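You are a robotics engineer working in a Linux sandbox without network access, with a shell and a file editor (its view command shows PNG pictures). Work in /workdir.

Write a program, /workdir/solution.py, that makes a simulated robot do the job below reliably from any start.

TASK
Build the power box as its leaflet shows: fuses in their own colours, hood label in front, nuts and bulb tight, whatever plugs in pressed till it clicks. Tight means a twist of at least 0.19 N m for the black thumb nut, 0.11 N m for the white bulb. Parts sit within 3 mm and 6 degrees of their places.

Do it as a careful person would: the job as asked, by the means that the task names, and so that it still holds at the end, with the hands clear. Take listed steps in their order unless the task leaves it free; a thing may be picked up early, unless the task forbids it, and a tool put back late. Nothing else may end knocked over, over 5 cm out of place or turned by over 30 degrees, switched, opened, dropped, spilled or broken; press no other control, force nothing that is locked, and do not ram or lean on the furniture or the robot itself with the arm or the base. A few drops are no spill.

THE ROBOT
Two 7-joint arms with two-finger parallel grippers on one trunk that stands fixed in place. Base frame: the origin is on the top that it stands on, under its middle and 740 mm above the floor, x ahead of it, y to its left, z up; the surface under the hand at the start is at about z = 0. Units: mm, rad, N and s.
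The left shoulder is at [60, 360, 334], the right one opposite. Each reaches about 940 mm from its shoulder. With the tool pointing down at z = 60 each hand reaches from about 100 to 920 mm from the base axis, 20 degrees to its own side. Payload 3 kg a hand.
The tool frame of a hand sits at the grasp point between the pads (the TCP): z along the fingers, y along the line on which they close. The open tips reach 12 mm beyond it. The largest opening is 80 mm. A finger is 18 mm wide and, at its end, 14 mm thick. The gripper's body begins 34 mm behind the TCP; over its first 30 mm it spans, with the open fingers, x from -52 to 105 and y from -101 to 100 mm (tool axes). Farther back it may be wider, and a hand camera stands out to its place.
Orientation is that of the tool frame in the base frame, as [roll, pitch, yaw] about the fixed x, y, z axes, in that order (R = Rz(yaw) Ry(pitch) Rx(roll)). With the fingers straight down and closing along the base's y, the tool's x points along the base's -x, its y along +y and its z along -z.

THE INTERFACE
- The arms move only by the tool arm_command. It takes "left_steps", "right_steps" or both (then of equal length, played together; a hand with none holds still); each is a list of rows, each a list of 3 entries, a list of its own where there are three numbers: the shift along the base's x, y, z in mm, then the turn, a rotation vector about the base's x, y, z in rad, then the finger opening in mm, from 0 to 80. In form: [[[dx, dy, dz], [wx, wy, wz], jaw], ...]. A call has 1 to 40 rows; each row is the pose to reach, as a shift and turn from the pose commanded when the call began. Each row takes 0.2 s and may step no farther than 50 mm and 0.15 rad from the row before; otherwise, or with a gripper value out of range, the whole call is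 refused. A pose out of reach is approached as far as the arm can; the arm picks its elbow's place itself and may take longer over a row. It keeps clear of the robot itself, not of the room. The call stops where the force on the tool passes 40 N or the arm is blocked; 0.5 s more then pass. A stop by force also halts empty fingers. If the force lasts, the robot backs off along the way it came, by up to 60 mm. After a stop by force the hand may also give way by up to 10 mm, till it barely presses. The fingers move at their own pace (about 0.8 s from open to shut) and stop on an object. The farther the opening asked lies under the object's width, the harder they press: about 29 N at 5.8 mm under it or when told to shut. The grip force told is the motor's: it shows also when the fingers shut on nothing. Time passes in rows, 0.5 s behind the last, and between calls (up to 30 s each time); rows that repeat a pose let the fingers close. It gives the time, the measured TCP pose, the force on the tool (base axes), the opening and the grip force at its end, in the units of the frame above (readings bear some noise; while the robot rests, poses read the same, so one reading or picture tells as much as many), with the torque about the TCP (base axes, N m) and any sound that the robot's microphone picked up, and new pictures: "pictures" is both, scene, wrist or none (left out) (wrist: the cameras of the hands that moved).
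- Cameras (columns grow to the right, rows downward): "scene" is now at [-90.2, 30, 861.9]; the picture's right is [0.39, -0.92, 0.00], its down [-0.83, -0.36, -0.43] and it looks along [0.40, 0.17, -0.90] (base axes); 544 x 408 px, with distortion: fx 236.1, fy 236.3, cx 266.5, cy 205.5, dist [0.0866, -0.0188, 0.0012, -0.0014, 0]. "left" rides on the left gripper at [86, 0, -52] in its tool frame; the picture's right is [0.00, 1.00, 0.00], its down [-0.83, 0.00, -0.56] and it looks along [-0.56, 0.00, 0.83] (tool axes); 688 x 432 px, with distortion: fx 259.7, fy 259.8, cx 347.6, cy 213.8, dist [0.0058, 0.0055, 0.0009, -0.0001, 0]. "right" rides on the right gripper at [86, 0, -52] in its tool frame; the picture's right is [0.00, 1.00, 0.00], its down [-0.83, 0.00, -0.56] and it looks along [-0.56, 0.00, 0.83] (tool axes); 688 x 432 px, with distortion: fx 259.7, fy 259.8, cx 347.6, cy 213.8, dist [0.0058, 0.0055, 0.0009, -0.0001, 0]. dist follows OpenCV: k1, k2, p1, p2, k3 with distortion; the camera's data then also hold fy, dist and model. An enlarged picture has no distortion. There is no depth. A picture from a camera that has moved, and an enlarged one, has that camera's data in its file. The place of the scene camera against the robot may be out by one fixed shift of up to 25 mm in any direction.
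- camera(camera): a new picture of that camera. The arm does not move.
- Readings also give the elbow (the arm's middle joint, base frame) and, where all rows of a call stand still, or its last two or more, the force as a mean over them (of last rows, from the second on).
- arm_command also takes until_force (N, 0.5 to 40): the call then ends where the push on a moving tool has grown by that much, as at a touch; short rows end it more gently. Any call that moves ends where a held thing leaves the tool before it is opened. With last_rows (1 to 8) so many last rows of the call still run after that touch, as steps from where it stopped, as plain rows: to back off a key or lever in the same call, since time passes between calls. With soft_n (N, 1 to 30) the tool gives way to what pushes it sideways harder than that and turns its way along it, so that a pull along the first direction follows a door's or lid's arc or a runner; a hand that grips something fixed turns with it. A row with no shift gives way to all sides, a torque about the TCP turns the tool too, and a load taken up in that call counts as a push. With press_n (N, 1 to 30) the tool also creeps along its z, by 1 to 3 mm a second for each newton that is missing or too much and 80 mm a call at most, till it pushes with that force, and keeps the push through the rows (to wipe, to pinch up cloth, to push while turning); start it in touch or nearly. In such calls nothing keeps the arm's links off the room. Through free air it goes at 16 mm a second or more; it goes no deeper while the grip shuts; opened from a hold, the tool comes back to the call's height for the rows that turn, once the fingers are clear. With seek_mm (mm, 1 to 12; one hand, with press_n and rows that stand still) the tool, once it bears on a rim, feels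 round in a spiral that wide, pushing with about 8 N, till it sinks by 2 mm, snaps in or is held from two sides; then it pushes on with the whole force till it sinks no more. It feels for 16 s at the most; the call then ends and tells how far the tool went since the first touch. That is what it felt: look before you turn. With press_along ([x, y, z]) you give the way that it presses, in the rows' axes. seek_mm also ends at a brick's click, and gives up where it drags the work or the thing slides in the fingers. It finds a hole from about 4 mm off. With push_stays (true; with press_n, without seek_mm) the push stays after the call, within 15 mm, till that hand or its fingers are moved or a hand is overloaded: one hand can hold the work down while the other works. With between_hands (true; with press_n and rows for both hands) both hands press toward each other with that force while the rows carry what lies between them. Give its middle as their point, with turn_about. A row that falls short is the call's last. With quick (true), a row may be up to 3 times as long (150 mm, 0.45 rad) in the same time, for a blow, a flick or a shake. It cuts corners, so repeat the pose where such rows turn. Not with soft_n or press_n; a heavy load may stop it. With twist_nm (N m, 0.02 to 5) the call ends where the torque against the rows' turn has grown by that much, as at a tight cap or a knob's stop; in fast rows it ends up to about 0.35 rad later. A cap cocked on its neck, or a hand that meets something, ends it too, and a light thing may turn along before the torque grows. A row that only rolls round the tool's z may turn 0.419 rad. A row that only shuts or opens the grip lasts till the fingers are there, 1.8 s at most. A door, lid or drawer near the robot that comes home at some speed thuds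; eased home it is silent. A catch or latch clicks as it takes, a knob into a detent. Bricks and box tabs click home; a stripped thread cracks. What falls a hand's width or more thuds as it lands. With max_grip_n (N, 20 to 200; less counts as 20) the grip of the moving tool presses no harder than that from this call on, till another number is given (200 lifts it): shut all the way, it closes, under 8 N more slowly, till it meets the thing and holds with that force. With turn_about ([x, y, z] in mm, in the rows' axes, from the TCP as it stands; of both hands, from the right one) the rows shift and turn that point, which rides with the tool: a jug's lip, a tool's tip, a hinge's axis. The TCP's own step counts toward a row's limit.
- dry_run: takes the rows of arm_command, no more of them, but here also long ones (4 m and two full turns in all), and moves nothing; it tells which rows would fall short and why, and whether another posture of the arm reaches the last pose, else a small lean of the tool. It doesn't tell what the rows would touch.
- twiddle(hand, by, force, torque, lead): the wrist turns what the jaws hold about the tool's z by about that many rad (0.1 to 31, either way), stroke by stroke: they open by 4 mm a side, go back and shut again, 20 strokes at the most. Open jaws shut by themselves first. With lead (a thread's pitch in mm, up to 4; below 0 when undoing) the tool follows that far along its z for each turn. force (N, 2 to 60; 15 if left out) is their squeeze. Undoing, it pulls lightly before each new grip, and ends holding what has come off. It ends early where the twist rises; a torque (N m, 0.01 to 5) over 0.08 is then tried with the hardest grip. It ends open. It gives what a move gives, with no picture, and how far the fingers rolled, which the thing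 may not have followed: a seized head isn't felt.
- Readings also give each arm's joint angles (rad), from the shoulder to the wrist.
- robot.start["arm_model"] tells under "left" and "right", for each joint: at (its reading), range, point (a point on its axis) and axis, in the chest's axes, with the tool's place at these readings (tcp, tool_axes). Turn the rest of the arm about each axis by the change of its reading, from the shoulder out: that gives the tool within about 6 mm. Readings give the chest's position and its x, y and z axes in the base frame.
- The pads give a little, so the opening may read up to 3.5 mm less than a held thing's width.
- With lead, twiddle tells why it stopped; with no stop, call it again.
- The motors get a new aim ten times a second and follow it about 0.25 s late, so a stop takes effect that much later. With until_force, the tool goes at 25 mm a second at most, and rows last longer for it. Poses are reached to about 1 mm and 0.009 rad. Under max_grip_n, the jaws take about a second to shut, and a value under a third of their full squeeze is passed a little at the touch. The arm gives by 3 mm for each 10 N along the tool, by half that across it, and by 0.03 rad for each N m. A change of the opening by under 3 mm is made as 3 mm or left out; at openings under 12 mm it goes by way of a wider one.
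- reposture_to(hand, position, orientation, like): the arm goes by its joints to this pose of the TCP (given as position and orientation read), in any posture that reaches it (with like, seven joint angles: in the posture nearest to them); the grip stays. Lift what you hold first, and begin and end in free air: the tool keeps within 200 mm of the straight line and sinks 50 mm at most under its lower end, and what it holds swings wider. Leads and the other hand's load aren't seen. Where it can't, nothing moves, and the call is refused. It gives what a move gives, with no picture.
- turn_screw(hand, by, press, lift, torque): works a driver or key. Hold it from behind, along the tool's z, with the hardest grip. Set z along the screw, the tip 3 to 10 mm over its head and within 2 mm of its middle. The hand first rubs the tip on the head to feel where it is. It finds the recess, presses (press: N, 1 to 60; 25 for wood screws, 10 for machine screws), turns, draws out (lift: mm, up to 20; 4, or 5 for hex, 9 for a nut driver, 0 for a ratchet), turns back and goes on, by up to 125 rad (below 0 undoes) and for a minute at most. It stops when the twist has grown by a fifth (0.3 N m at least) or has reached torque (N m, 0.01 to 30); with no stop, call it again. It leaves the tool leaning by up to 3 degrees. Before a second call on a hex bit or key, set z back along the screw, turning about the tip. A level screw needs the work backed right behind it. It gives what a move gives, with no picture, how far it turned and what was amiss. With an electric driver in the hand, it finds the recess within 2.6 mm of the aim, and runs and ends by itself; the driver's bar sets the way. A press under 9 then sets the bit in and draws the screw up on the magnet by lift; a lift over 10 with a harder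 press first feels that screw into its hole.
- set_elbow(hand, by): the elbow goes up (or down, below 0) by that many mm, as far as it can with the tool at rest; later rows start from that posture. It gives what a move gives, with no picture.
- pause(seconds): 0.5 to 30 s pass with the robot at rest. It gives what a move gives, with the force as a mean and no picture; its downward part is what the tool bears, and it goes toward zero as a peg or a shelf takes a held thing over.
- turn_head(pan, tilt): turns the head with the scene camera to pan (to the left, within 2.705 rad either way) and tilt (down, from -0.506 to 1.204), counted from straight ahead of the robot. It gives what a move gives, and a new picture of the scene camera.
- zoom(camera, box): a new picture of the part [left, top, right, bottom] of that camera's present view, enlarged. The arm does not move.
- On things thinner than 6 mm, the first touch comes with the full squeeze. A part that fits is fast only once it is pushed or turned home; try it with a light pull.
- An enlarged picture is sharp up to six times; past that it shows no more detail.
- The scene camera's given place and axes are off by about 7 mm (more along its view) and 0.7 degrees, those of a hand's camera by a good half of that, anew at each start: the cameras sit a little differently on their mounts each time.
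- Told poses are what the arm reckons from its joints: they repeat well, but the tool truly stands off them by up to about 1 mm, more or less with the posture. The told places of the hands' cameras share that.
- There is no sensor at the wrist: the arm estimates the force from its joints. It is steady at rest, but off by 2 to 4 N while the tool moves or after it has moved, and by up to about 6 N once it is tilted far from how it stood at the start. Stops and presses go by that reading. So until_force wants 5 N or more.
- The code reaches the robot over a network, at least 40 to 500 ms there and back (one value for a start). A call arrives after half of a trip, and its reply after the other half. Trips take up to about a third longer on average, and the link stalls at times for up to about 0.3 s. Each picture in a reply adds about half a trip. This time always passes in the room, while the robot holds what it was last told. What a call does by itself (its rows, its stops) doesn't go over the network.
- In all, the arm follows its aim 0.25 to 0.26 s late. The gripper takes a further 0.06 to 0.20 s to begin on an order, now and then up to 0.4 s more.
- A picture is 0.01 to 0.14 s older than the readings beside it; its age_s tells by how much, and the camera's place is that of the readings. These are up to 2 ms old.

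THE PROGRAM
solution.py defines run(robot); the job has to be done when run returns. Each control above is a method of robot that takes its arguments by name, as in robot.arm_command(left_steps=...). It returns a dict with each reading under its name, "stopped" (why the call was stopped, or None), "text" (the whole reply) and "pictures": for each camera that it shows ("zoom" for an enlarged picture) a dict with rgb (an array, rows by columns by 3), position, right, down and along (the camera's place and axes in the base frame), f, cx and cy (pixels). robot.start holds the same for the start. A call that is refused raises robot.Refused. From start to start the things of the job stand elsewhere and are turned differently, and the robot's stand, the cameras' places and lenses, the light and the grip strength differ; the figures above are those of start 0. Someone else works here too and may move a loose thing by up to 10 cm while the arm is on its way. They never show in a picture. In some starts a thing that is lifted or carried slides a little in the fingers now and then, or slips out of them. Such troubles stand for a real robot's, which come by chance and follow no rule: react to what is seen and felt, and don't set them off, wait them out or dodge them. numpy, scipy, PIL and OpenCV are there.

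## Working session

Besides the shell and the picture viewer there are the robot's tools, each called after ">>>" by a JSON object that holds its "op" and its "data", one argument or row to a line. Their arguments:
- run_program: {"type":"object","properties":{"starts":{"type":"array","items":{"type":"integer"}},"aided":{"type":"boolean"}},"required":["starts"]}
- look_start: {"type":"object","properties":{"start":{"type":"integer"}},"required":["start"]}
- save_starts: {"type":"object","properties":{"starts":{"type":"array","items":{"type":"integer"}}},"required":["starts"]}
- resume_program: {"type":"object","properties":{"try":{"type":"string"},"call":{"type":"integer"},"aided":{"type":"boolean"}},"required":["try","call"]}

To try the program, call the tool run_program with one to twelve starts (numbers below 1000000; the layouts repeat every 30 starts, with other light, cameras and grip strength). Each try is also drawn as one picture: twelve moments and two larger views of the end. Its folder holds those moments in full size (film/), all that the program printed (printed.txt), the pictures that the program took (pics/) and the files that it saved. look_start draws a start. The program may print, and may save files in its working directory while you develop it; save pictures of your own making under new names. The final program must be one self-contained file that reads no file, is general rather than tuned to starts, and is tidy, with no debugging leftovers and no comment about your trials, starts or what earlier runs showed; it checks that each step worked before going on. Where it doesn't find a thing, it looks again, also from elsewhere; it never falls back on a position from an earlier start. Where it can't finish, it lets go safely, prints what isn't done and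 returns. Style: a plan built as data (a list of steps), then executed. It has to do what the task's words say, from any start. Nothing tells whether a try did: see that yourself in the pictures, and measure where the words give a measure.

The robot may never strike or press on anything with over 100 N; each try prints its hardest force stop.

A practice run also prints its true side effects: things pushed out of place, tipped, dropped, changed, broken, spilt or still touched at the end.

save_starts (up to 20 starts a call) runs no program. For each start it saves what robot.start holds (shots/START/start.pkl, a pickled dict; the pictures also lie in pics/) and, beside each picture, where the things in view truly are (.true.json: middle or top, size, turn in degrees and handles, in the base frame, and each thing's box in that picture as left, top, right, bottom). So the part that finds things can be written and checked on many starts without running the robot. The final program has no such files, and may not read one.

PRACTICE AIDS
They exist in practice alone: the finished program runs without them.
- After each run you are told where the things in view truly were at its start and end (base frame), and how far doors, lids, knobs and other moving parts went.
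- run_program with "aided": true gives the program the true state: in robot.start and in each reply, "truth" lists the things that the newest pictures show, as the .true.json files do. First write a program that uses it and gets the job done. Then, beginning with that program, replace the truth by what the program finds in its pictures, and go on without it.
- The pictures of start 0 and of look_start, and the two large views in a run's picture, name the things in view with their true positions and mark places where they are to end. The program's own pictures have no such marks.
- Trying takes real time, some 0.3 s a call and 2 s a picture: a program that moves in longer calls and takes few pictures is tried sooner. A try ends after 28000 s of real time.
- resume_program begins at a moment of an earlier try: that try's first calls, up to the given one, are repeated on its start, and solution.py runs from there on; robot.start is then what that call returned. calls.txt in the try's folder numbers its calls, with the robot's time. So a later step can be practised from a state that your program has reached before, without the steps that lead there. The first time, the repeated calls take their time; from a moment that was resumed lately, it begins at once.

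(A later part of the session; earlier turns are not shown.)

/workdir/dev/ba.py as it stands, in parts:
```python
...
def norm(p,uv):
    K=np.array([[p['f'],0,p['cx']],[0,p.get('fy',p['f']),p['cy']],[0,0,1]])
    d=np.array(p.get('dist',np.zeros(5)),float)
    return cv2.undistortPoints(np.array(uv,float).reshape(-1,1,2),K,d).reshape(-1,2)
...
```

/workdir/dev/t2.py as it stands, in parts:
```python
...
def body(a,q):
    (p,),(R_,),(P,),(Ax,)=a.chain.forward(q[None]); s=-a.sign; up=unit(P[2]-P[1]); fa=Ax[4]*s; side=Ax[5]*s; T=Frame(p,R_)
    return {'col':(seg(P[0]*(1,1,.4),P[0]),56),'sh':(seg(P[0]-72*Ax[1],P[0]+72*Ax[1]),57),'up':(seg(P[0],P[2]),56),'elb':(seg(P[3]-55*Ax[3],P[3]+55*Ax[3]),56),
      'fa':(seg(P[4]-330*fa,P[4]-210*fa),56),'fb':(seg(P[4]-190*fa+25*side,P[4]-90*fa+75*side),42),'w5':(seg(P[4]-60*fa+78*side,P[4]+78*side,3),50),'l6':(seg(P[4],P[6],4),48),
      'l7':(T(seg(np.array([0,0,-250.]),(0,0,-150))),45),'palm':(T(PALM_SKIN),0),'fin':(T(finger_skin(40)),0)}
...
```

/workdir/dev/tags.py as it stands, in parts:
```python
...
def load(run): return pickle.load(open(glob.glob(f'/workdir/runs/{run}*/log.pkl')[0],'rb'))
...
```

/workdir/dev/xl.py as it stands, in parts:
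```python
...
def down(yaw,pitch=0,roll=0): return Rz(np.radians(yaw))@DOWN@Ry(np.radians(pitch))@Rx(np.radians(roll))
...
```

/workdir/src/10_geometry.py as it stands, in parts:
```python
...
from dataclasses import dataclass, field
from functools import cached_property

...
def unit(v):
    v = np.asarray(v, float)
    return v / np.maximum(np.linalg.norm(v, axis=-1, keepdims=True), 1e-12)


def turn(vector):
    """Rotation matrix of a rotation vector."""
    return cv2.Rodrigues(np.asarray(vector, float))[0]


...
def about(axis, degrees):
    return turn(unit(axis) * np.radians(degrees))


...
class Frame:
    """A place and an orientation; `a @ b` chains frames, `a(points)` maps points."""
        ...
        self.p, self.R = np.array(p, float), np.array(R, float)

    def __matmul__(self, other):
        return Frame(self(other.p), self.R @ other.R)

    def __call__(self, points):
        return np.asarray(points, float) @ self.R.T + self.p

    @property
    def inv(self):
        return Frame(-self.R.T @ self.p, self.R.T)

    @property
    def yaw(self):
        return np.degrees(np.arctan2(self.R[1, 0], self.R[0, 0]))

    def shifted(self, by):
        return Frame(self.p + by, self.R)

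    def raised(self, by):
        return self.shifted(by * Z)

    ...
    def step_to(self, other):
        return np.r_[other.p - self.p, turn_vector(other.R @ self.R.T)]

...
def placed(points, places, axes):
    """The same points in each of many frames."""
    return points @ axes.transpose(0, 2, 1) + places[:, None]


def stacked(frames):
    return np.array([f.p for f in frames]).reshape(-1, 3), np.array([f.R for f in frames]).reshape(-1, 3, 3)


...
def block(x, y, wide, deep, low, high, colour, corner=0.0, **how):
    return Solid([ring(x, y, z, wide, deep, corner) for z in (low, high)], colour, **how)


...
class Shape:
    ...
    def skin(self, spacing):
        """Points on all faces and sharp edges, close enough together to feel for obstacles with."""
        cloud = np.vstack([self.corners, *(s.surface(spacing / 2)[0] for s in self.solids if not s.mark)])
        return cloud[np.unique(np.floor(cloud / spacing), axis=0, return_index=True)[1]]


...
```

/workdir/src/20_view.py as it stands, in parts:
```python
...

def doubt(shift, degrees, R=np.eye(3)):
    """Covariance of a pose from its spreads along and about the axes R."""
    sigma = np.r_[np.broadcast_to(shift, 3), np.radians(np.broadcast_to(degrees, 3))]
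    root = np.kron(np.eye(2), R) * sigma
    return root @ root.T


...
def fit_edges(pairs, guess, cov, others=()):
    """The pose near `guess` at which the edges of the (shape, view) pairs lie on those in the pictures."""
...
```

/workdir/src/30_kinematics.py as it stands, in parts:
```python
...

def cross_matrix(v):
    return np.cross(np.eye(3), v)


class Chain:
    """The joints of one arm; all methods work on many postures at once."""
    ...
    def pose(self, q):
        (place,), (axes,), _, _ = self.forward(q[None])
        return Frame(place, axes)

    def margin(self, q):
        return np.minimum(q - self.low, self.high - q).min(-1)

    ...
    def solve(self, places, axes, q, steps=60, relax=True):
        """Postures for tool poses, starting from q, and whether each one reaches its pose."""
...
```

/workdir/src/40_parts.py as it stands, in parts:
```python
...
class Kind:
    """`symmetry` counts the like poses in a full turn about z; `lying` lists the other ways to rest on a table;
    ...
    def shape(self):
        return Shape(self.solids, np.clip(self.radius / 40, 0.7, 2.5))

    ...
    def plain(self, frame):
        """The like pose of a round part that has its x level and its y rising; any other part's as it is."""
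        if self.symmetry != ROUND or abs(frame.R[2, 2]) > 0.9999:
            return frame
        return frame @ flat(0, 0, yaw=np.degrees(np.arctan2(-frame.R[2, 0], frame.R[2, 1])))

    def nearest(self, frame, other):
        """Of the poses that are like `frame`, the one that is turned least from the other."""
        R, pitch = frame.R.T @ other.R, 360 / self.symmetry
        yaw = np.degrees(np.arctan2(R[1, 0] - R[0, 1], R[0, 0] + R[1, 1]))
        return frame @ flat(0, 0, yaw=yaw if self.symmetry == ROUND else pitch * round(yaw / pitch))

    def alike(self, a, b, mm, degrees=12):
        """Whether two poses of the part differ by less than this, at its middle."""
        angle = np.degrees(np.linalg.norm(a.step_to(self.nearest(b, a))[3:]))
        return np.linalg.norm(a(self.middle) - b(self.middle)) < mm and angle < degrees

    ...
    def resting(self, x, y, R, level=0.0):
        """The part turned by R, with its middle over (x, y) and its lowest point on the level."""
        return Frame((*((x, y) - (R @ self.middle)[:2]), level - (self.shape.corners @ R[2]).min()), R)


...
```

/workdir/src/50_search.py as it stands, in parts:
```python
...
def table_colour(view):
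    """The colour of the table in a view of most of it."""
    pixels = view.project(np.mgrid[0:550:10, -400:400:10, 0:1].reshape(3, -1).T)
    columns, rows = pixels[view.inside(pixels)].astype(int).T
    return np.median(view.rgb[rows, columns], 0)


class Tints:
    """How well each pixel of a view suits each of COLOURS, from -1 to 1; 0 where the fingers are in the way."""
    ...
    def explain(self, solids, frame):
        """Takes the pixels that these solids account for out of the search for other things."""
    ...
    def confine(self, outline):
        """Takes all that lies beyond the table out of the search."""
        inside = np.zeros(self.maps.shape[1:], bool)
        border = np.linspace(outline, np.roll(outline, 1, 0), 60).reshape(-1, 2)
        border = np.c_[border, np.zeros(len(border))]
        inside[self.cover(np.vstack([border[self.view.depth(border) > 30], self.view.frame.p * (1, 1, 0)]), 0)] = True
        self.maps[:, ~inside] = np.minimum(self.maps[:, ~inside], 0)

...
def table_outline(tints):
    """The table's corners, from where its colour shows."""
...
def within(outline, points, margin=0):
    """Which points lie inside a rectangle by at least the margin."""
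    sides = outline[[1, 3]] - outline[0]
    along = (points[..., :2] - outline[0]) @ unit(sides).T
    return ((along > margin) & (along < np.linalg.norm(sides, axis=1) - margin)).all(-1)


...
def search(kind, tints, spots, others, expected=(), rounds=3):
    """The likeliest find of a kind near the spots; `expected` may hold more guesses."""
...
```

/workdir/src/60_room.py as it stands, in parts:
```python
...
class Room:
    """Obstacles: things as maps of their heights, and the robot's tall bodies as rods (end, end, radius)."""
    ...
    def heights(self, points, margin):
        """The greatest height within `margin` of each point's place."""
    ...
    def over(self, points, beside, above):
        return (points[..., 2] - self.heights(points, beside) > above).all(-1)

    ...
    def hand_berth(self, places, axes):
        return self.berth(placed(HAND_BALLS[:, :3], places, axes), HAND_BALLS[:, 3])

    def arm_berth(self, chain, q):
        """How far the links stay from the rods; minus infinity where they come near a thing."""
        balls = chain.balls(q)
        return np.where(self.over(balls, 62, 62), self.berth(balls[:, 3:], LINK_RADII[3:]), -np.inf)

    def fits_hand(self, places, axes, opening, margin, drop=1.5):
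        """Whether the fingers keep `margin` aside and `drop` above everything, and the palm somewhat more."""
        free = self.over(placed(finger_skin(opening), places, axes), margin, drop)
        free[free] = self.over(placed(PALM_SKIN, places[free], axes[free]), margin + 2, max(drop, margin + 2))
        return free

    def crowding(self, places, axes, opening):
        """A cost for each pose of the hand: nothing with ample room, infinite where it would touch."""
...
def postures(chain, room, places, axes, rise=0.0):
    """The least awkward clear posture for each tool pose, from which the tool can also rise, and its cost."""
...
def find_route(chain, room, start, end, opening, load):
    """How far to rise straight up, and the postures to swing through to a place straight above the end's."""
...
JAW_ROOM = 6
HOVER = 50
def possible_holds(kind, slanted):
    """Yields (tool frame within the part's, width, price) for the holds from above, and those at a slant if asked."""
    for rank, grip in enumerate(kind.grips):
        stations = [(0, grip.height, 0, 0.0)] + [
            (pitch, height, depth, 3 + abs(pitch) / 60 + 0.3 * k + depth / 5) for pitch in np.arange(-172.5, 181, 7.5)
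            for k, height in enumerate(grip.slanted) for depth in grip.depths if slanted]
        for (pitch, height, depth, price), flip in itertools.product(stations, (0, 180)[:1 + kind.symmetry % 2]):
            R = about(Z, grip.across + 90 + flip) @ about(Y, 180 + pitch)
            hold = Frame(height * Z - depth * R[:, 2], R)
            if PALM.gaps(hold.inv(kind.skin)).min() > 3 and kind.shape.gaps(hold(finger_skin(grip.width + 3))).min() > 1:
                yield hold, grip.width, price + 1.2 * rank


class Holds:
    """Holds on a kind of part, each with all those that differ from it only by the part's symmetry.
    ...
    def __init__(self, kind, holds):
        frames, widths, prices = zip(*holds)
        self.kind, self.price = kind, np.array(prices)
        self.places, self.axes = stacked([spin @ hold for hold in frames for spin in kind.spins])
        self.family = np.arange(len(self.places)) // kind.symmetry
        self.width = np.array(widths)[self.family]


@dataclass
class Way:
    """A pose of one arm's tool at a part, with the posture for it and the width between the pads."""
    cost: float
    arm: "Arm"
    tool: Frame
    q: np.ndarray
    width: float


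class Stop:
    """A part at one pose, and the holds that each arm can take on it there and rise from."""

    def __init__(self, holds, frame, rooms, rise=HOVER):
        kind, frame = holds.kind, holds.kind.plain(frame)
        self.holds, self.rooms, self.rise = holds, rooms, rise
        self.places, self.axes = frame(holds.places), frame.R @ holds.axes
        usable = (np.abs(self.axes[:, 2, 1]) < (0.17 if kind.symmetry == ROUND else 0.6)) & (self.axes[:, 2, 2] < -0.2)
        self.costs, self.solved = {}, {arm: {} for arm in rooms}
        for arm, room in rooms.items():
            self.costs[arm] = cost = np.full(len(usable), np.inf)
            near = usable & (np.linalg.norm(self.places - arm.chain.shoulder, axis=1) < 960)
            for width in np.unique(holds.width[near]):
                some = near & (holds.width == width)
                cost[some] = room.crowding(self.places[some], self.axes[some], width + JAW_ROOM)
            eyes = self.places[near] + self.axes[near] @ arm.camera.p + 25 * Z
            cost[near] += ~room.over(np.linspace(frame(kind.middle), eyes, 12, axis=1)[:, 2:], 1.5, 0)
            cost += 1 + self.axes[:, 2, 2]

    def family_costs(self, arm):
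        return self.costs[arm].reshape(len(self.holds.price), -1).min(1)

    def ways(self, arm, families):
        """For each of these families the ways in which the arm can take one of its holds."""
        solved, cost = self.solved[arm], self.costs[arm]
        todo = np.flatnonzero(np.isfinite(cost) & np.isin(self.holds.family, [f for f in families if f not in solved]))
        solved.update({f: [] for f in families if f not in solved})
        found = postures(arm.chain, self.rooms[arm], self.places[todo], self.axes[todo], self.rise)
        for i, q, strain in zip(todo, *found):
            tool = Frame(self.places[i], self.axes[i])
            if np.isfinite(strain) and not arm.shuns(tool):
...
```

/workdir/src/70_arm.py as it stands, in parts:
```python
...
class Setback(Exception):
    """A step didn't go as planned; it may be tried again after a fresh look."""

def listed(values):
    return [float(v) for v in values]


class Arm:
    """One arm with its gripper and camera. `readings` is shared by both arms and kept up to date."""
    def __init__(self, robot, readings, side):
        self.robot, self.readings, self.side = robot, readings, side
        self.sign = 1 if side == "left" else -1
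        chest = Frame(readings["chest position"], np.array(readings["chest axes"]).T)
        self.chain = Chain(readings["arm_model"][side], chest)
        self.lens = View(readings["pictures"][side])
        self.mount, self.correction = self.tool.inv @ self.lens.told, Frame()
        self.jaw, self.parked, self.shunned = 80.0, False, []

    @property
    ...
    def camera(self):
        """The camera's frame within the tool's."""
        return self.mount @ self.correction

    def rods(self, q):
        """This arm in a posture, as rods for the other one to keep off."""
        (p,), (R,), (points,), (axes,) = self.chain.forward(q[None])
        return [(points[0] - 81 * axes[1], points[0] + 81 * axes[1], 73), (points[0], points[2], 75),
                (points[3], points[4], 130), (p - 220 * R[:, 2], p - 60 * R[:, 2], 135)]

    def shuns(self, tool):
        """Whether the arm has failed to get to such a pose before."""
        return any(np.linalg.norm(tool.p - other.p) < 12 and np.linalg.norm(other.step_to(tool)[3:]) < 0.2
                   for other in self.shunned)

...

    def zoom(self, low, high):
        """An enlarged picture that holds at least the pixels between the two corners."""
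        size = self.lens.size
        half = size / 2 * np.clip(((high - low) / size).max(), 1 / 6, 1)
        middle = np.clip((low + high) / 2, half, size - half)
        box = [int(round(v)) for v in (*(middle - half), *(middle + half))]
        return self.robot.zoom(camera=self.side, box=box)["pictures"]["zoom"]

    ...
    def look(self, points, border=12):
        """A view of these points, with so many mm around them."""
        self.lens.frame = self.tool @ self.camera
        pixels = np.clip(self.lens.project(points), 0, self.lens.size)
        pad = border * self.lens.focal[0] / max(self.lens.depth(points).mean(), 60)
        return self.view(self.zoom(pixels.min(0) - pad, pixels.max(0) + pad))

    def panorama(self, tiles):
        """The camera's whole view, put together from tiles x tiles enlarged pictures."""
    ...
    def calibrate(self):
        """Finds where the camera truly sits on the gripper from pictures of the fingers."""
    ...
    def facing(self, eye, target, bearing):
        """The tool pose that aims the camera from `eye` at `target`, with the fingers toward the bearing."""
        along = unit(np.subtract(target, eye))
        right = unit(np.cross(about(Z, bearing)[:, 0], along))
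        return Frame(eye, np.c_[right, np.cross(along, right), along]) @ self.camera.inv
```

```bash
cd /workdir && python - <<'E'
def sub(path, old, new, count=1):
    s=open(path).read(); assert old in s, (path, old); open(path,'w').write(s.replace(old,new,count))
P='src/10_geometry.py'
sub(P,"from functools import cached_property","from functools import cache, cached_property")
P='src/20_view.py'
sub(P,'''def doubt(shift, degrees, R=np.eye(3)):
    """Covariance of a pose from its spreads along and about the axes R."""
    sigma = np.r_[np.broadcast_to(shift, 3), np.radians(np.broadcast_to(degrees, 3))]
    root = np.kron(np.eye(2), R) * sigma
''','''def doubt(shift, degrees, R=np.eye(3), pivot=(0, 0, 0)):
    """Covariance of a pose from its spreads along and about the axes R, which meet `pivot` away from its origin."""
    sigma = np.r_[np.broadcast_to(shift, 3), np.radians(np.broadcast_to(degrees, 3))]
    root = np.block([[R, cross_matrix(pivot) @ R], [0 * R, R]]) * sigma
''')
sub('src/30_kinematics.py','''def cross_matrix(v):
    return np.cross(np.eye(3), v)


''','')
sub('src/10_geometry.py','''def turn(vector):''','''def cross_matrix(v):
    return np.cross(np.eye(3), v)


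def turn(vector):''')

P='src/60_room.py'
s=open(P).read()
i=s.index('@dataclass\nclass Way:')
s=s[:i]+'''@dataclass
class Way:
    """A pose of one arm's tool, with the posture for it and the opening of the jaws."""
    cost: float
    arm: "Arm"
    tool: Frame
    q: np.ndarray
    jaw: float

    @property
    def effort(self):
        """Its cost with that of getting there."""
        return self.cost + 0.05 * np.abs(self.q - self.arm.q).max() + 0.3 * self.arm.parked


def easiest(ways):
    return min(ways, key=lambda way: way.effort, default=None)


def ways_to(arm, room, places, axes, jaws, costs, rise):
    """A way for each of the tool poses that the arm can take and rise from, by the pose's index."""
    index = np.flatnonzero(np.isfinite(costs))
    ways = {}
    for i, q, strain in zip(index, *postures(arm.chain, room, places[index], axes[index], rise)):
        if np.isfinite(strain):
            tool = Frame(places[i], axes[i])
            ways[i] = Way(costs[i] + strain + arm.reluctance(tool), arm, tool, q, np.broadcast_to(jaws, len(costs))[i])
    return ways


class Stop:
    """A part at one pose, and the holds that each arm can take on it there."""

    def __init__(self, holds, frame, rooms, rise=HOVER):
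        kind, frame = holds.kind, holds.kind.plain(frame)
        self.holds, self.rooms, self.rise = holds, rooms, rise
        self.places, self.axes = frame(holds.places), frame.R @ holds.axes
        usable = (np.abs(self.axes[:, 2, 1]) < (0.17 if kind.symmetry == ROUND else 0.6)) & (self.axes[:, 2, 2] < -0.2)
        self.costs, self.solved = {}, {arm: {} for arm in rooms}
        for arm, room in rooms.items():
            self.costs[arm] = cost = np.full(len(usable), np.inf)
            near = usable & (np.linalg.norm(self.places - arm.chain.shoulder, axis=1) < 960)
            for jaw in np.unique(holds.jaw[near]):
                some = near & (holds.jaw == jaw)
                cost[some] = room.crowding(self.places[some], self.axes[some], jaw)
            eyes = self.places[near] + self.axes[near] @ arm.camera.p + 25 * Z
            cost[near] += ~room.over(np.linspace(frame(kind.middle), eyes, 12, axis=1)[:, 2:], 1.5, 0)
            cost += 1 + self.axes[:, 2, 2]

    def family_costs(self, arm):
        return self.costs[arm].reshape(len(self.holds.price), -1).min(1)

    def ways(self, arm, families):
        """For each of these families the ways in which the arm can take one of its holds."""
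        solved, new = self.solved[arm], [f for f in families if f not in self.solved[arm]]
        costs = np.where(np.isin(self.holds.family, new), self.costs[arm], np.inf)
        solved.update({f: [] for f in new})
        for i, way in ways_to(arm, self.rooms[arm], self.places, self.axes, self.holds.jaw, costs, self.rise).items():
            solved[self.holds.family[i]].append(way)
        return [solved[f] for f in families]

    def all_ways(self):
        return [way for arm in self.rooms for ways in self.ways(arm, range(len(self.holds.price))) for way in ways]


def stops(kind, frame, rooms, rise=HOVER):
    """The stops at a pose by level, made when first needed: 0 with the holds from above, 1 with all holds."""
    return cache(lambda level: Stop(kind.holds[level], frame, rooms, rise))


@dataclass
class Transfer:
    cost: float = np.inf
    take: Way = None
    leave: Way = None


def best_transfer(starts, ends, bound=np.inf):
    """The cheapest transfer between the stops at two poses, if it costs less than the bound."""
    best = Transfer()
    for level in (0, 1):
        if level and min(best.cost, bound) < 4:
            break
        start, end = starts(level), ends(level)
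        for arm in start.rooms:
            floor = start.holds.price + start.family_costs(arm) + end.family_costs(arm)
            order = np.argsort(floor)[:np.isfinite(floor).sum()]
            for families in np.split(order, range(24, len(order), 24)):
                if len(families) == 0 or floor[families[0]] > min(best.cost, bound) - 0.5:
                    break
                for f, takes, leaves in zip(families, start.ways(arm, families), end.ways(arm, families)):
                    for take, leave in itertools.product(takes, leaves):
                        cost = start.holds.price[f] + take.effort + leave.cost + 0.1 * np.abs(take.q - leave.q).max()
                        if cost < min(best.cost, bound):
                            best = Transfer(cost, take, leave)
    return best
'''
s=s.replace("yield hold, grip.width, price","yield hold, grip.width + JAW_ROOM, price").replace("(tool frame within the part's, width, price)","(tool frame within the part's, opening, price)")
s=s.replace("frames, widths, prices = zip(*holds)","frames, jaws, prices = zip(*holds)").replace("self.width = np.array(widths)[self.family]","self.jaw = np.array(jaws)[self.family]")
open(P,'w').write(s)

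P='src/70_arm.py'
sub(P,'''        self.jaw, self.parked, self.shunned = 80.0, False, []
''','''        self.jaw, self.parked, self.load, self.clicked, self.failures = 80.0, False, None, False, []
''')
sub(P,'''    @property
    def force(self):
        return np.array(self.readings[f"{self.side}_contact_force"])

''','')
s=open(P).read()
i=s.index('    def shuns(self'); j=s.index('    def zoom(self')
s=s[:i]+'''    def reluctance(self, tool):
        """A cost for a pose near one at which something has gone wrong."""
        steps = [other.step_to(tool) for other in self.failures]
        return sum(6 * np.exp(-4 * step[3:] @ step[3:]) for step in steps if np.linalg.norm(step[:2]) < 25)

    def failure(self, tool, why):
        self.failures.append(tool)
        return Setback(why)

    def order(self, control, **arguments):
        """Works a control; returns why it was stopped, if it was."""
        try:
            reply = getattr(self.robot, control)(**arguments)
        except self.robot.Refused as refusal:
            raise Balk(f"the robot refused a move ({refusal})") from None
        self.readings.update(reply)
        self.clicked |= "snap" in str(reply.get("heard"))
        stopped = reply["stopped"] or ""
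        if self.load and (self.opening < 1.5 or "left the tool" in stopped):
            thing, self.load = self.load, None
            thing.lose(thing.kind.resting(*thing.middle[:2], thing.frame.R))
            raise Setback(f"the {thing.kind.name} slipped out of the fingers")
        return stopped

    def rows(self, steps, **options):
        rows = [[listed(step[:3]), listed(step[3:]), float(self.jaw)] for step in steps]
        return self.order("arm_command", **{f"{self.side}_steps": rows}, **options)

    def glide(self, goal, stride=40, **options):
        """Moves in a straight line, by at most `stride` mm a row."""
        step = self.tool.step_to(goal)
        count = int(np.clip(np.ceil(max(np.linalg.norm(step[:3]) / stride, np.linalg.norm(step[3:]) / 0.12)), 1, 40))
        return self.rows([step * (k + 1) / count for k in range(count)], **options)

    def is_at(self, goal, mm):
        step = self.tool.step_to(goal)
        return np.linalg.norm(step[:3]) < mm and np.linalg.norm(step[3:]) < 0.05

    def move(self, goal):
        """Glides through free air, and makes sure that it gets there."""
        if self.glide(goal) or not self.is_at(goal, 6):
            raise self.failure(goal, "the arm didn't get where it was sent")

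    def settle(self, goal):
        """Makes up for the little by which the arm misses a pose."""
        for _ in range(3):
            if not self.is_at(goal, 0.3):
                self.glide(goal)

    def feel(self, goal, stride=5, force=6):
        """Glides until it touches something; a touch counts when it is felt twice at the same place."""
        for _ in range(5):
            start = self.tool.p
            if not self.glide(goal, stride, until_force=force):
                return False
            if np.linalg.norm(self.tool.p - start) < 1.5:
                break
        return True

    def press(self, force, aside=(0, 0), rows=5, **options):
        """Pushes straight down with a force, and shifts sideways by so many mm as it does."""
        steps = [np.r_[aside, np.zeros(4)] * (k + 1) / rows for k in range(rows)]
        return self.rows(steps, press_n=force, press_along=[0, 0, -1], **options)

    def set_jaw(self, opening):
        self.jaw = np.clip(opening, 0, 80)
        self.rows([np.zeros(6)])

    def swing(self, q):
        """Goes by the joints to a posture."""
        goal = self.chain.pose(q)
        stopped = self.order("reposture_to", hand=self.side, position=listed(goal.p), like=listed(q),
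                             orientation=listed(Rotation.from_matrix(goal.R).as_euler("xyz")))
        self.parked = False
        if stopped or not self.is_at(goal, 12):
            raise Setback("the arm didn't get where it was sent")

'''+s[j:]
s=s.replace('''def listed(values):''','''class Balk(Setback):
    """The robot refused a move."""


def listed(values):''')
open(P,'w').write(s)
E
cat > src/80_bench.py <<'E'


# ---------------------------------------------------------------------------
# The bench: what stands where, and getting about in it
# ---------------------------------------------------------------------------

PARKED = np.array([-2.2, 0.05, 0, 1.85, 0, 1.25, 0])


@dataclass(eq=False)
class Thing:
    """A thing on its own, in a hand or built into another thing; `local` is its frame within that carrier's.

    `ghosts` are poses at which it was expected in vain."""
    kind: Kind
    local: Frame
    carrier: object = None
    lost: bool = False
    ghosts: list = field(default_factory=list)

    @property
    def frame(self):
        return self.carrier.frame @ self.local if self.carrier else self.local

    @property
    def middle(self):
        return self.frame(self.kind.middle)

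    @property
    def corners(self):
        return self.frame(self.kind.shape.corners)

    def put(self, frame, carrier=None):
        self.local, self.carrier, self.lost = (carrier.frame.inv @ frame if carrier else frame), carrier, False

    def lose(self, last):
        self.local, self.carrier, self.lost = last, None, True

    def is_near(self, other, mm):
        return other is not self and np.linalg.norm(other.middle - self.middle) < self.kind.radius + other.kind.radius + mm


def surroundings(outline):
    """The wall behind the table and the benches beside it."""
    (_, right), (far, left) = np.sort(outline, 0)[1:3]
    return Kind("surroundings", [block(far + 195, 0, 400, 2000, 0, 1500, None),
                                 *(block(400, y, 1100, 800, 0, 280, None) for y in (right - 500, left + 500))], None)


class Bench:
    """Both arms and all things, and the ways between them."""

    def __init__(self, robot):
        readings = dict(robot.start)
        self.arms = [Arm(robot, readings, side) for side in ("left", "right")]
        self.things, self.fixtures = [], [MOUNTS]

    def other(self, arm):
        return self.arms[arm is self.arms[0]]

    def first(self, kind):
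        return next(thing for thing in self.things if thing.kind is kind)

    def room(self, arm, without=None, standing=False):
        """The obstacles for one arm, with the other one parked or where it is standing."""
        items = [(t.kind, t.frame) for t in self.things if t is not without and t.carrier is not arm]
        other = self.other(arm)
        return Room([*((kind, Frame()) for kind in self.fixtures), *items], [*TRUNK, *other.rods(other.q if standing else PARKED)])

    def rooms(self, without):
        return {arm: self.room(arm, without) for arm in self.arms}

    def cargo(self, arm):
        return arm.load.local(arm.load.kind.skin) if arm.load else np.zeros((1, 3))

    def ways(self, arm, tools, prices, jaw, without=None, rise=0):
        """The ways to those of the tool poses that are clear and within reach."""
        room, (places, axes) = self.room(arm, without), stacked(tools)
        costs = np.where(room.over(placed(self.cargo(arm), places, axes), 4, 4), prices, np.inf)
        return list(ways_to(arm, room, places, axes, jaw, costs + room.crowding(places, axes, jaw), rise).values())

    def travel(self, way, rise=0):
        """Brings the tool to `rise` mm above a way's pose: straight up, across by the joints, straight down."""
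        arm, goal = way.arm, way.tool.raised(rise)
        jaw = arm.jaw if arm.load else way.jaw
        (q,), (reached,) = arm.chain.solve(*stacked([goal]), way.q[None], 15, relax=False)
        route = reached and find_route(arm.chain, self.room(arm, standing=True), arm.q, q, max(arm.opening, jaw), self.cargo(arm))
        if not route:
            raise arm.failure(goal, "there is no clear way")
        lift, swings = route
        if lift:
            arm.move(arm.tool.raised(lift))
        try:
            for posture in swings:
                arm.swing(posture)
        except Setback as setback:
            arm.failures.append(goal)
            if isinstance(setback, Balk):
                self.back_off(arm)
            raise
        if abs(jaw - arm.jaw) > 1:
            arm.set_jaw(jaw)
        arm.move(goal)

    def go(self, way, rise=0):
        """Travels, with the other arm out of the way."""
        idle = self.other(way.arm)
        if not idle.parked:
            self.travel(Way(0, idle, idle.chain.pose(PARKED), PARKED, idle.jaw))
            idle.parked = True
        self.travel(way, rise)

    def back_off(self, arm):
        """Moves the tool a little to where it is farther from the robot's own body."""
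        room, tool = self.room(arm, standing=True), arm.tool
        places = tool.p + 30 * unit([step for step in itertools.product((-1, 0, 1), (-1, 0, 1), (0, 1)) if any(step)])
        axes = np.tile(tool.R, (len(places), 1, 1))
        q, good = arm.chain.solve(places, axes, np.tile(arm.q, (len(places), 1)), 15, relax=False)
        good &= room.fits_hand(places, axes, arm.opening, 9, 9) & room.over(placed(self.cargo(arm), places, axes), 9, 9)
        berth = np.minimum(room.hand_berth(places, axes), room.arm_berth(arm.chain, q)) + 20 * np.minimum(arm.chain.margin(q), 0.3)
        if good.any():
            arm.glide(Frame(places[good][berth[good].argmax()], tool.R))
E
cat > src/85_lookout.py <<'E'


# ---------------------------------------------------------------------------
# Keeping track of things
# ---------------------------------------------------------------------------

LARGE_THINGS = [HOOD, CHASSIS, LEAFLET]
SMALL_THINGS = [PLATE, RACK, *[CELL] * len(WELLS), BULB, STAND, RELAY, BOARD, PLUG, RED_FUSE, BLUE_FUSE, NUT, NUT]
LIKELY = 0.33

# Where to look when a thing isn't near its last place: the point on the table and the camera's height.
OUTLOOKS = [((420, 290), 590), ((420, -290), 590), ((170, 0), 400), ((400, 620), 400), ((400, -620), 400), ((560, 0), 400)]


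class Lookout(Bench):
    """A bench that finds its things in the hand cameras' pictures."""

    def __init__(self, robot):
        super().__init__(robot)
        self.outline, self.table_colours = None, {}

    def spots(self, margin, spacing=6):
        """Places on the table, at least `margin` from its edges."""
        grid = np.mgrid[-60:900:spacing, -1000:1000:spacing].reshape(2, -1).T
        return grid[within(self.outline, grid, margin)]

    def survey(self):
        """Looks over the whole table with both cameras and finds everything on it."""
        for arm in self.arms:
            arm.glide(arm.tool.shifted((-20, 0, 400 - arm.tool.p[2])))
        tints = [self.first_look(arm, np.array([*point, height])) for arm, (point, height) in zip(self.arms, OUTLOOKS)]
        self.outline = table_outline(tints)
        self.fixtures, self.things = [MOUNTS, surroundings(self.outline)], []
        for kind in LARGE_THINGS + SMALL_THINGS:
            find = search(kind, tints, self.spots(60 if kind in LARGE_THINGS else 15), [(t.kind.shape, t.frame) for t in self.things])
            self.things.append(Thing(kind, find.frame, lost=find.likeness < LIKELY))
            for t in tints:
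                t.explain(kind.solids if find.likeness > LIKELY else [], find.frame)
                if kind is LARGE_THINGS[-1]:
                    t.confine(self.outline)
        self.things = [t for t in self.things if t.kind.grips or t.kind in LARGE_THINGS or not t.lost]

    def first_look(self, arm, eye):
        """Finds how an arm's camera sits, and takes its view of the table."""
        for shift in (0, 40, -40):
            tool = arm.facing(eye + shift * X, eye * (1, 1, 0), 0)
            self.travel(easiest(self.ways(arm, [tool], 0, 80)))
            if arm.calibrate():
                break
        view = arm.panorama(3)
        self.table_colours[arm] = table_colour(view)
        return self.tints(arm, view, None)

    def tints(self, arm, view, sought):
        """The colours in a view that the known things don't account for, apart from the one that is sought."""
        tints = Tints(view, self.table_colours[arm])
        tints.explain(MOUNTS.solids + COLUMNS, Frame())
        if sought:
            for thing in self.things:
                if sought not in (thing, thing.carrier) and not thing.lost:
                    tints.explain(thing.kind.solids, thing.frame)
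            tints.confine(self.outline)
        return tints

    def screens(self, thing):
        """The things that may hide part of this one."""
        return [(t.kind.shape, t.frame) for t in self.things if t.is_near(thing, 150) and not t.lost]

    def fit(self, thing, views, cov):
        return fit_edges([(thing.kind.shape, view) for view in views], thing.frame, cov, self.screens(thing))

    def refit(self, thing, views, *covs):
        """Corrects a thing's pose, with the first doubt that lets it fit about as well as any; tells whether it does."""
        fits = [self.fit(thing, views, cov) for cov in covs]
        fit = next(fit for fit in fits if fit.support > max(other.support for other in fits) - 0.06)
        if fit.support > 0.4:
            thing.put(fit.frame, thing.carrier)
        return fit.support > 0.4

    def examine(self, arm, thing):
        """Makes sure from near by that a thing lies as was thought, and corrects its pose and its neighbours'."""
        kind, view = thing.kind, arm.look(thing.corners, 50)
        for other in self.things:
            if other.is_near(thing, 30) and not other.carrier and other.kind is not LEAFLET:
                self.refit(other, [view], doubt((3, 3, 1), (0.3, 0.3, 1 + 60 / other.kind.radius)))
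        spots = np.mgrid[-30:31:5, -30:31:5].reshape(2, -1).T + thing.middle[:2]
        expected = thing.frame, doubt((3, 3, 1), (1, 1, 1 + 60 / kind.radius), pivot=thing.middle - thing.frame.p), 0.1
        find = search(kind, [self.tints(arm, view, thing)], spots, self.screens(thing), [expected], 1)
        if find.likeness < LIKELY:
            thing.ghosts.append(thing.frame)
            thing.lose(thing.frame)
            raise Setback(f"the {kind.name} isn't where it was")
        as_thought = kind.alike(thing.frame, find.frame, 12, 15)
        thing.put(kind.nearest(find.frame, thing.frame))
        if not as_thought:
            raise Setback(f"the {kind.name} lies otherwise than was thought")
        return view

    def overlook(self, point, height, tried):
        """Takes a camera to a new place over a point of the table; returns its arm."""
        target, ways = np.array([*point, 0]), []
        eyes = [target + (dx, dy, height) for dx, dy in itertools.product((0, -130, 130), repeat=2)]
        prices = [np.linalg.norm((eye - target)[:2]) / 100 + 5 * any(np.linalg.norm(eye - other) < 100 for other in tried) for eye in eyes]
        for arm in [arm for arm in self.arms if arm.load] or self.arms:
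            tools = [arm.facing(eye, target, bearing) for eye in eyes for bearing in range(0, 360, 45)]
            ways += self.ways(arm, tools, np.repeat(prices, 8) + 2 * arm.parked, arm.jaw)
        way = easiest(ways)
        if way:
            self.go(way)
            tried.append(way.tool(way.arm.camera.p))
        return way and way.arm

    def relocate(self, thing):
        """Looks for a lost thing, first around its last place and then all over the table."""
        kind, last, tried = thing.kind, thing.middle[:2], []
        spots = self.spots(15)
        near = spots[np.linalg.norm(spots - last, axis=1) < 200]
        outlooks = sorted(OUTLOOKS, key=lambda outlook: np.linalg.norm(outlook[0] - last) - outlook[1])
        for (point, height), region in [*[((last, 260 + kind.radius), near)] * 2, *((outlook, spots) for outlook in outlooks)]:
            arm = len(region) and self.overlook(point, height, tried)
            if not arm:
                continue
            tints = self.tints(arm, arm.panorama(2 if height < 500 else 3), thing)
            for ghost in thing.ghosts[:-1]:
                tints.explain(kind.solids, ghost)
            others = [(t.kind.shape, t.frame) for t in self.things if thing not in (t, t.carrier) and not t.lost]
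            find = search(kind, [tints], region, others)
            if find.likeness > LIKELY:
                return thing.put(find.frame)
        thing.ghosts.clear()
        raise Setback(f"the {kind.name} is nowhere to be seen")
E
cat > src/90_job.py <<'E'


# ---------------------------------------------------------------------------
# Handling parts
# ---------------------------------------------------------------------------

TIPS = 11.3
DETOUR = 2.5


class Handler(Lookout):
    """A lookout that takes things up, puts them down and pushes on them."""

    def reach_for(self, thing, way):
        """Brings the open fingers around a thing, steering by the camera."""
        arm, kind, hold = way.arm, thing.kind, thing.frame.inv @ way.tool
        self.go(way, HOVER)
        views = [] if thing.carrier else [self.examine(arm, thing)]
        if views and not self.room(arm, thing).fits_hand(*stacked([thing.frame @ hold]), way.jaw, 1, 0)[0]:
            raise arm.failure(way.tool, f"there is too little room at the {kind.name}")
        for height, shift in ((HOVER, 2), (22, 1))[len(views):]:
            arm.move(Frame([*(thing.frame @ hold).p[:2], arm.tool.p[2]], (thing.frame @ hold).R))
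            arm.move((thing.frame @ hold).raised(height))
            views.append(arm.look(thing.corners))
            if not self.refit(thing, views, doubt(shift, (0.5, 0.5, 1), pivot=thing.middle - thing.frame.p)):
                thing.lose(thing.frame)
                raise arm.failure(way.tool, f"the {kind.name} doesn't show as it should")
        arm.settle((thing.frame @ hold).raised(22))
        if arm.feel(thing.frame @ hold, 10, 8) and not arm.is_at(thing.frame @ hold, 2):
            raise arm.failure(way.tool, f"the fingers met something at the {kind.name}")
        arm.settle(thing.frame @ hold)

    def take(self, thing, way):
        arm = way.arm
        self.reach_for(thing, way)
        arm.set_jaw(0)
        if abs(arm.opening + JAW_ROOM - way.jaw) > 4.5:
            arm.set_jaw(way.jaw)
            thing.lose(thing.frame)
            raise arm.failure(way.tool, f"the fingers didn't get hold of the {thing.kind.name}")
        across = arm.tool.R[:, 1]
        thing.put(thing.frame.shifted(across * (across @ (arm.tool.p - thing.middle))), arm)
        arm.load = thing
        self.check_hold(arm, 0.5)
        arm.move(arm.tool.raised(HOVER))

    def check_hold(self, arm, shift=0.12):
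        """Sees how the load sits in the fingers, in which it may have slid."""
        thing, R, pivot = arm.load, arm.tool.R, arm.tool.p - arm.load.frame.p
        spreads = (shift, 2 * shift), ((0.8, 0.4, 0.8), (1, 2, 1)), ((3, 0.6, 4), (2, 9, 2))
        return self.refit(thing, [arm.look(thing.corners)], *(doubt(*spread, R, pivot) for spread in spreads))

    def release(self, arm, carrier=None):
        """Opens the fingers and lifts them clear."""
        thing, arm.load = arm.load, None
        thing.put(thing.frame, carrier)
        arm.set_jaw(arm.opening + JAW_ROOM + 0.5)
        arm.move(arm.tool.raised(HOVER - 10))

    def way_to_leave(self, arm, frame, rise=HOVER):
        """The easiest way to bring the load to a pose as it is held now."""
        holds = Holds(arm.load.kind, [(arm.load.local.inv, arm.opening + JAW_ROOM, 0)])
        return easiest(Stop(holds, frame, {arm: self.room(arm)}, rise).all_ways())

    def rests(self, thing):
        """Poses in which a thing could be put down on free parts of the table."""
        kind, room, spots = thing.kind, self.room(self.arms[0], thing), self.spots(70 + thing.kind.radius / 2, 25)
        turns = [about(Z, yaw) @ R for R in [np.eye(3)][kind.shaky:] + list(kind.lying[:1]) for yaw in range(0, 360, 30)
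                 if R[2, 2] != 1 or yaw < 360 / kind.symmetry]
        for middle in ((430, 0), (400, 200), (400, -200), (280, 0), (480, 400), (480, -400)):
            for R in turns:
                skins = kind.resting(0, 0, R)(kind.skin[::3]) + np.c_[spots, np.zeros(len(spots))][:, None]
                free = np.array([~room.heights(skins, margin).any(1) for margin in (14, 40, 70, 110)])
                merit = np.where(free[0], free.sum(0) - np.linalg.norm(spots - middle, axis=1) / 70, -np.inf)
                if np.isfinite(merit.max()):
                    yield kind.resting(*spots[merit.argmax()], R)

    def set_down(self, way):
        """Puts the load on the table, where the way ends."""
        arm, thing = way.arm, way.arm.load
        rest = way.tool @ thing.local
        self.go(way, HOVER)
        sure = self.check_hold(arm)
        goal = rest @ thing.local.inv if sure and thing.kind.alike(way.tool @ thing.local, rest, 5, 5) else way.tool
        arm.feel(goal.raised(-3), 3)
        self.release(arm)
        thing.put(thing.kind.resting(*thing.middle[:2], rest.R))
        if not self.refit(thing, [arm.look(thing.corners, 20)], doubt((3, 3, 0.7), (1, 1, 3))):
            thing.lose(thing.frame)

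    def put_aside(self, arm, goal=None):
        """Puts the load on the table, if possible so that it can be carried on to the goal's stops from there."""
        thing, rooms, best = arm.load, self.rooms(arm.load), (np.inf, None)
        for count, rest in enumerate(self.rests(thing)):
            way = self.way_to_leave(arm, rest)
            if way and way.cost < best[0]:
                onward = best_transfer(stops(thing.kind, rest, rooms), goal, best[0] - way.cost).cost if goal else 0
                best = min(best, (way.cost + min(onward, 40), way), key=lambda option: option[0])
            if best[0] < 4 + count / 3:
                break
        if best[1] is None:
            raise Setback(f"there is no place to put the {thing.kind.name} down")
        self.set_down(best[1])

    def detour(self, thing, start, goal, bound):
        """The first half of the cheapest way to the goal by a place on the table, at the cost of the whole."""
        rooms, best = self.rooms(thing), Transfer()
        for count, rest in enumerate(self.rests(thing)):
            between, limit = stops(thing.kind, rest, rooms), min(bound, best.cost) - DETOUR
            first = best_transfer(start, between, limit)
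            if first.take:
                cost = first.cost + min(best_transfer(between, goal, limit - first.cost).cost, 40) + DETOUR
                best = min(best, Transfer(cost, first.take, first.leave), key=lambda transfer: transfer.cost)
            if min(bound, best.cost) < 8 + count / 2:
                break
        return best

    def fetch(self, things, goal, rise):
        """Takes up the handiest of the things; if it can't go straight to the goal, it is put down nearer to that."""
        options, bound = [], np.inf
        for thing in sorted(things, key=lambda thing: np.linalg.norm(thing.middle - goal.p)):
            rooms = self.rooms(thing)
            ends = stops(thing.kind, thing.frame, rooms), stops(thing.kind, goal, rooms, rise)
            options.append((best_transfer(*ends, bound), thing, ends))
            bound = min(bound, options[-1][0].cost)
            if bound < 3:
                break
        direct, thing, ends = min(options, key=lambda option: option[0].cost)
        around = self.detour(thing, *ends, direct.cost) if direct.cost > 10 else Transfer()
        if around.cost < direct.cost:
            rest = around.leave.tool @ around.take.tool.inv @ thing.frame
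            self.take(thing, around.take)
            way = self.way_to_leave(around.take.arm, rest)
            return self.set_down(way) if way else self.put_aside(around.take.arm, ends[1])
        if direct.take is None:
            return self.free(thing)
        yield direct.take.arm
        self.take(thing, direct.take)
E
```

```text
(no output)
```

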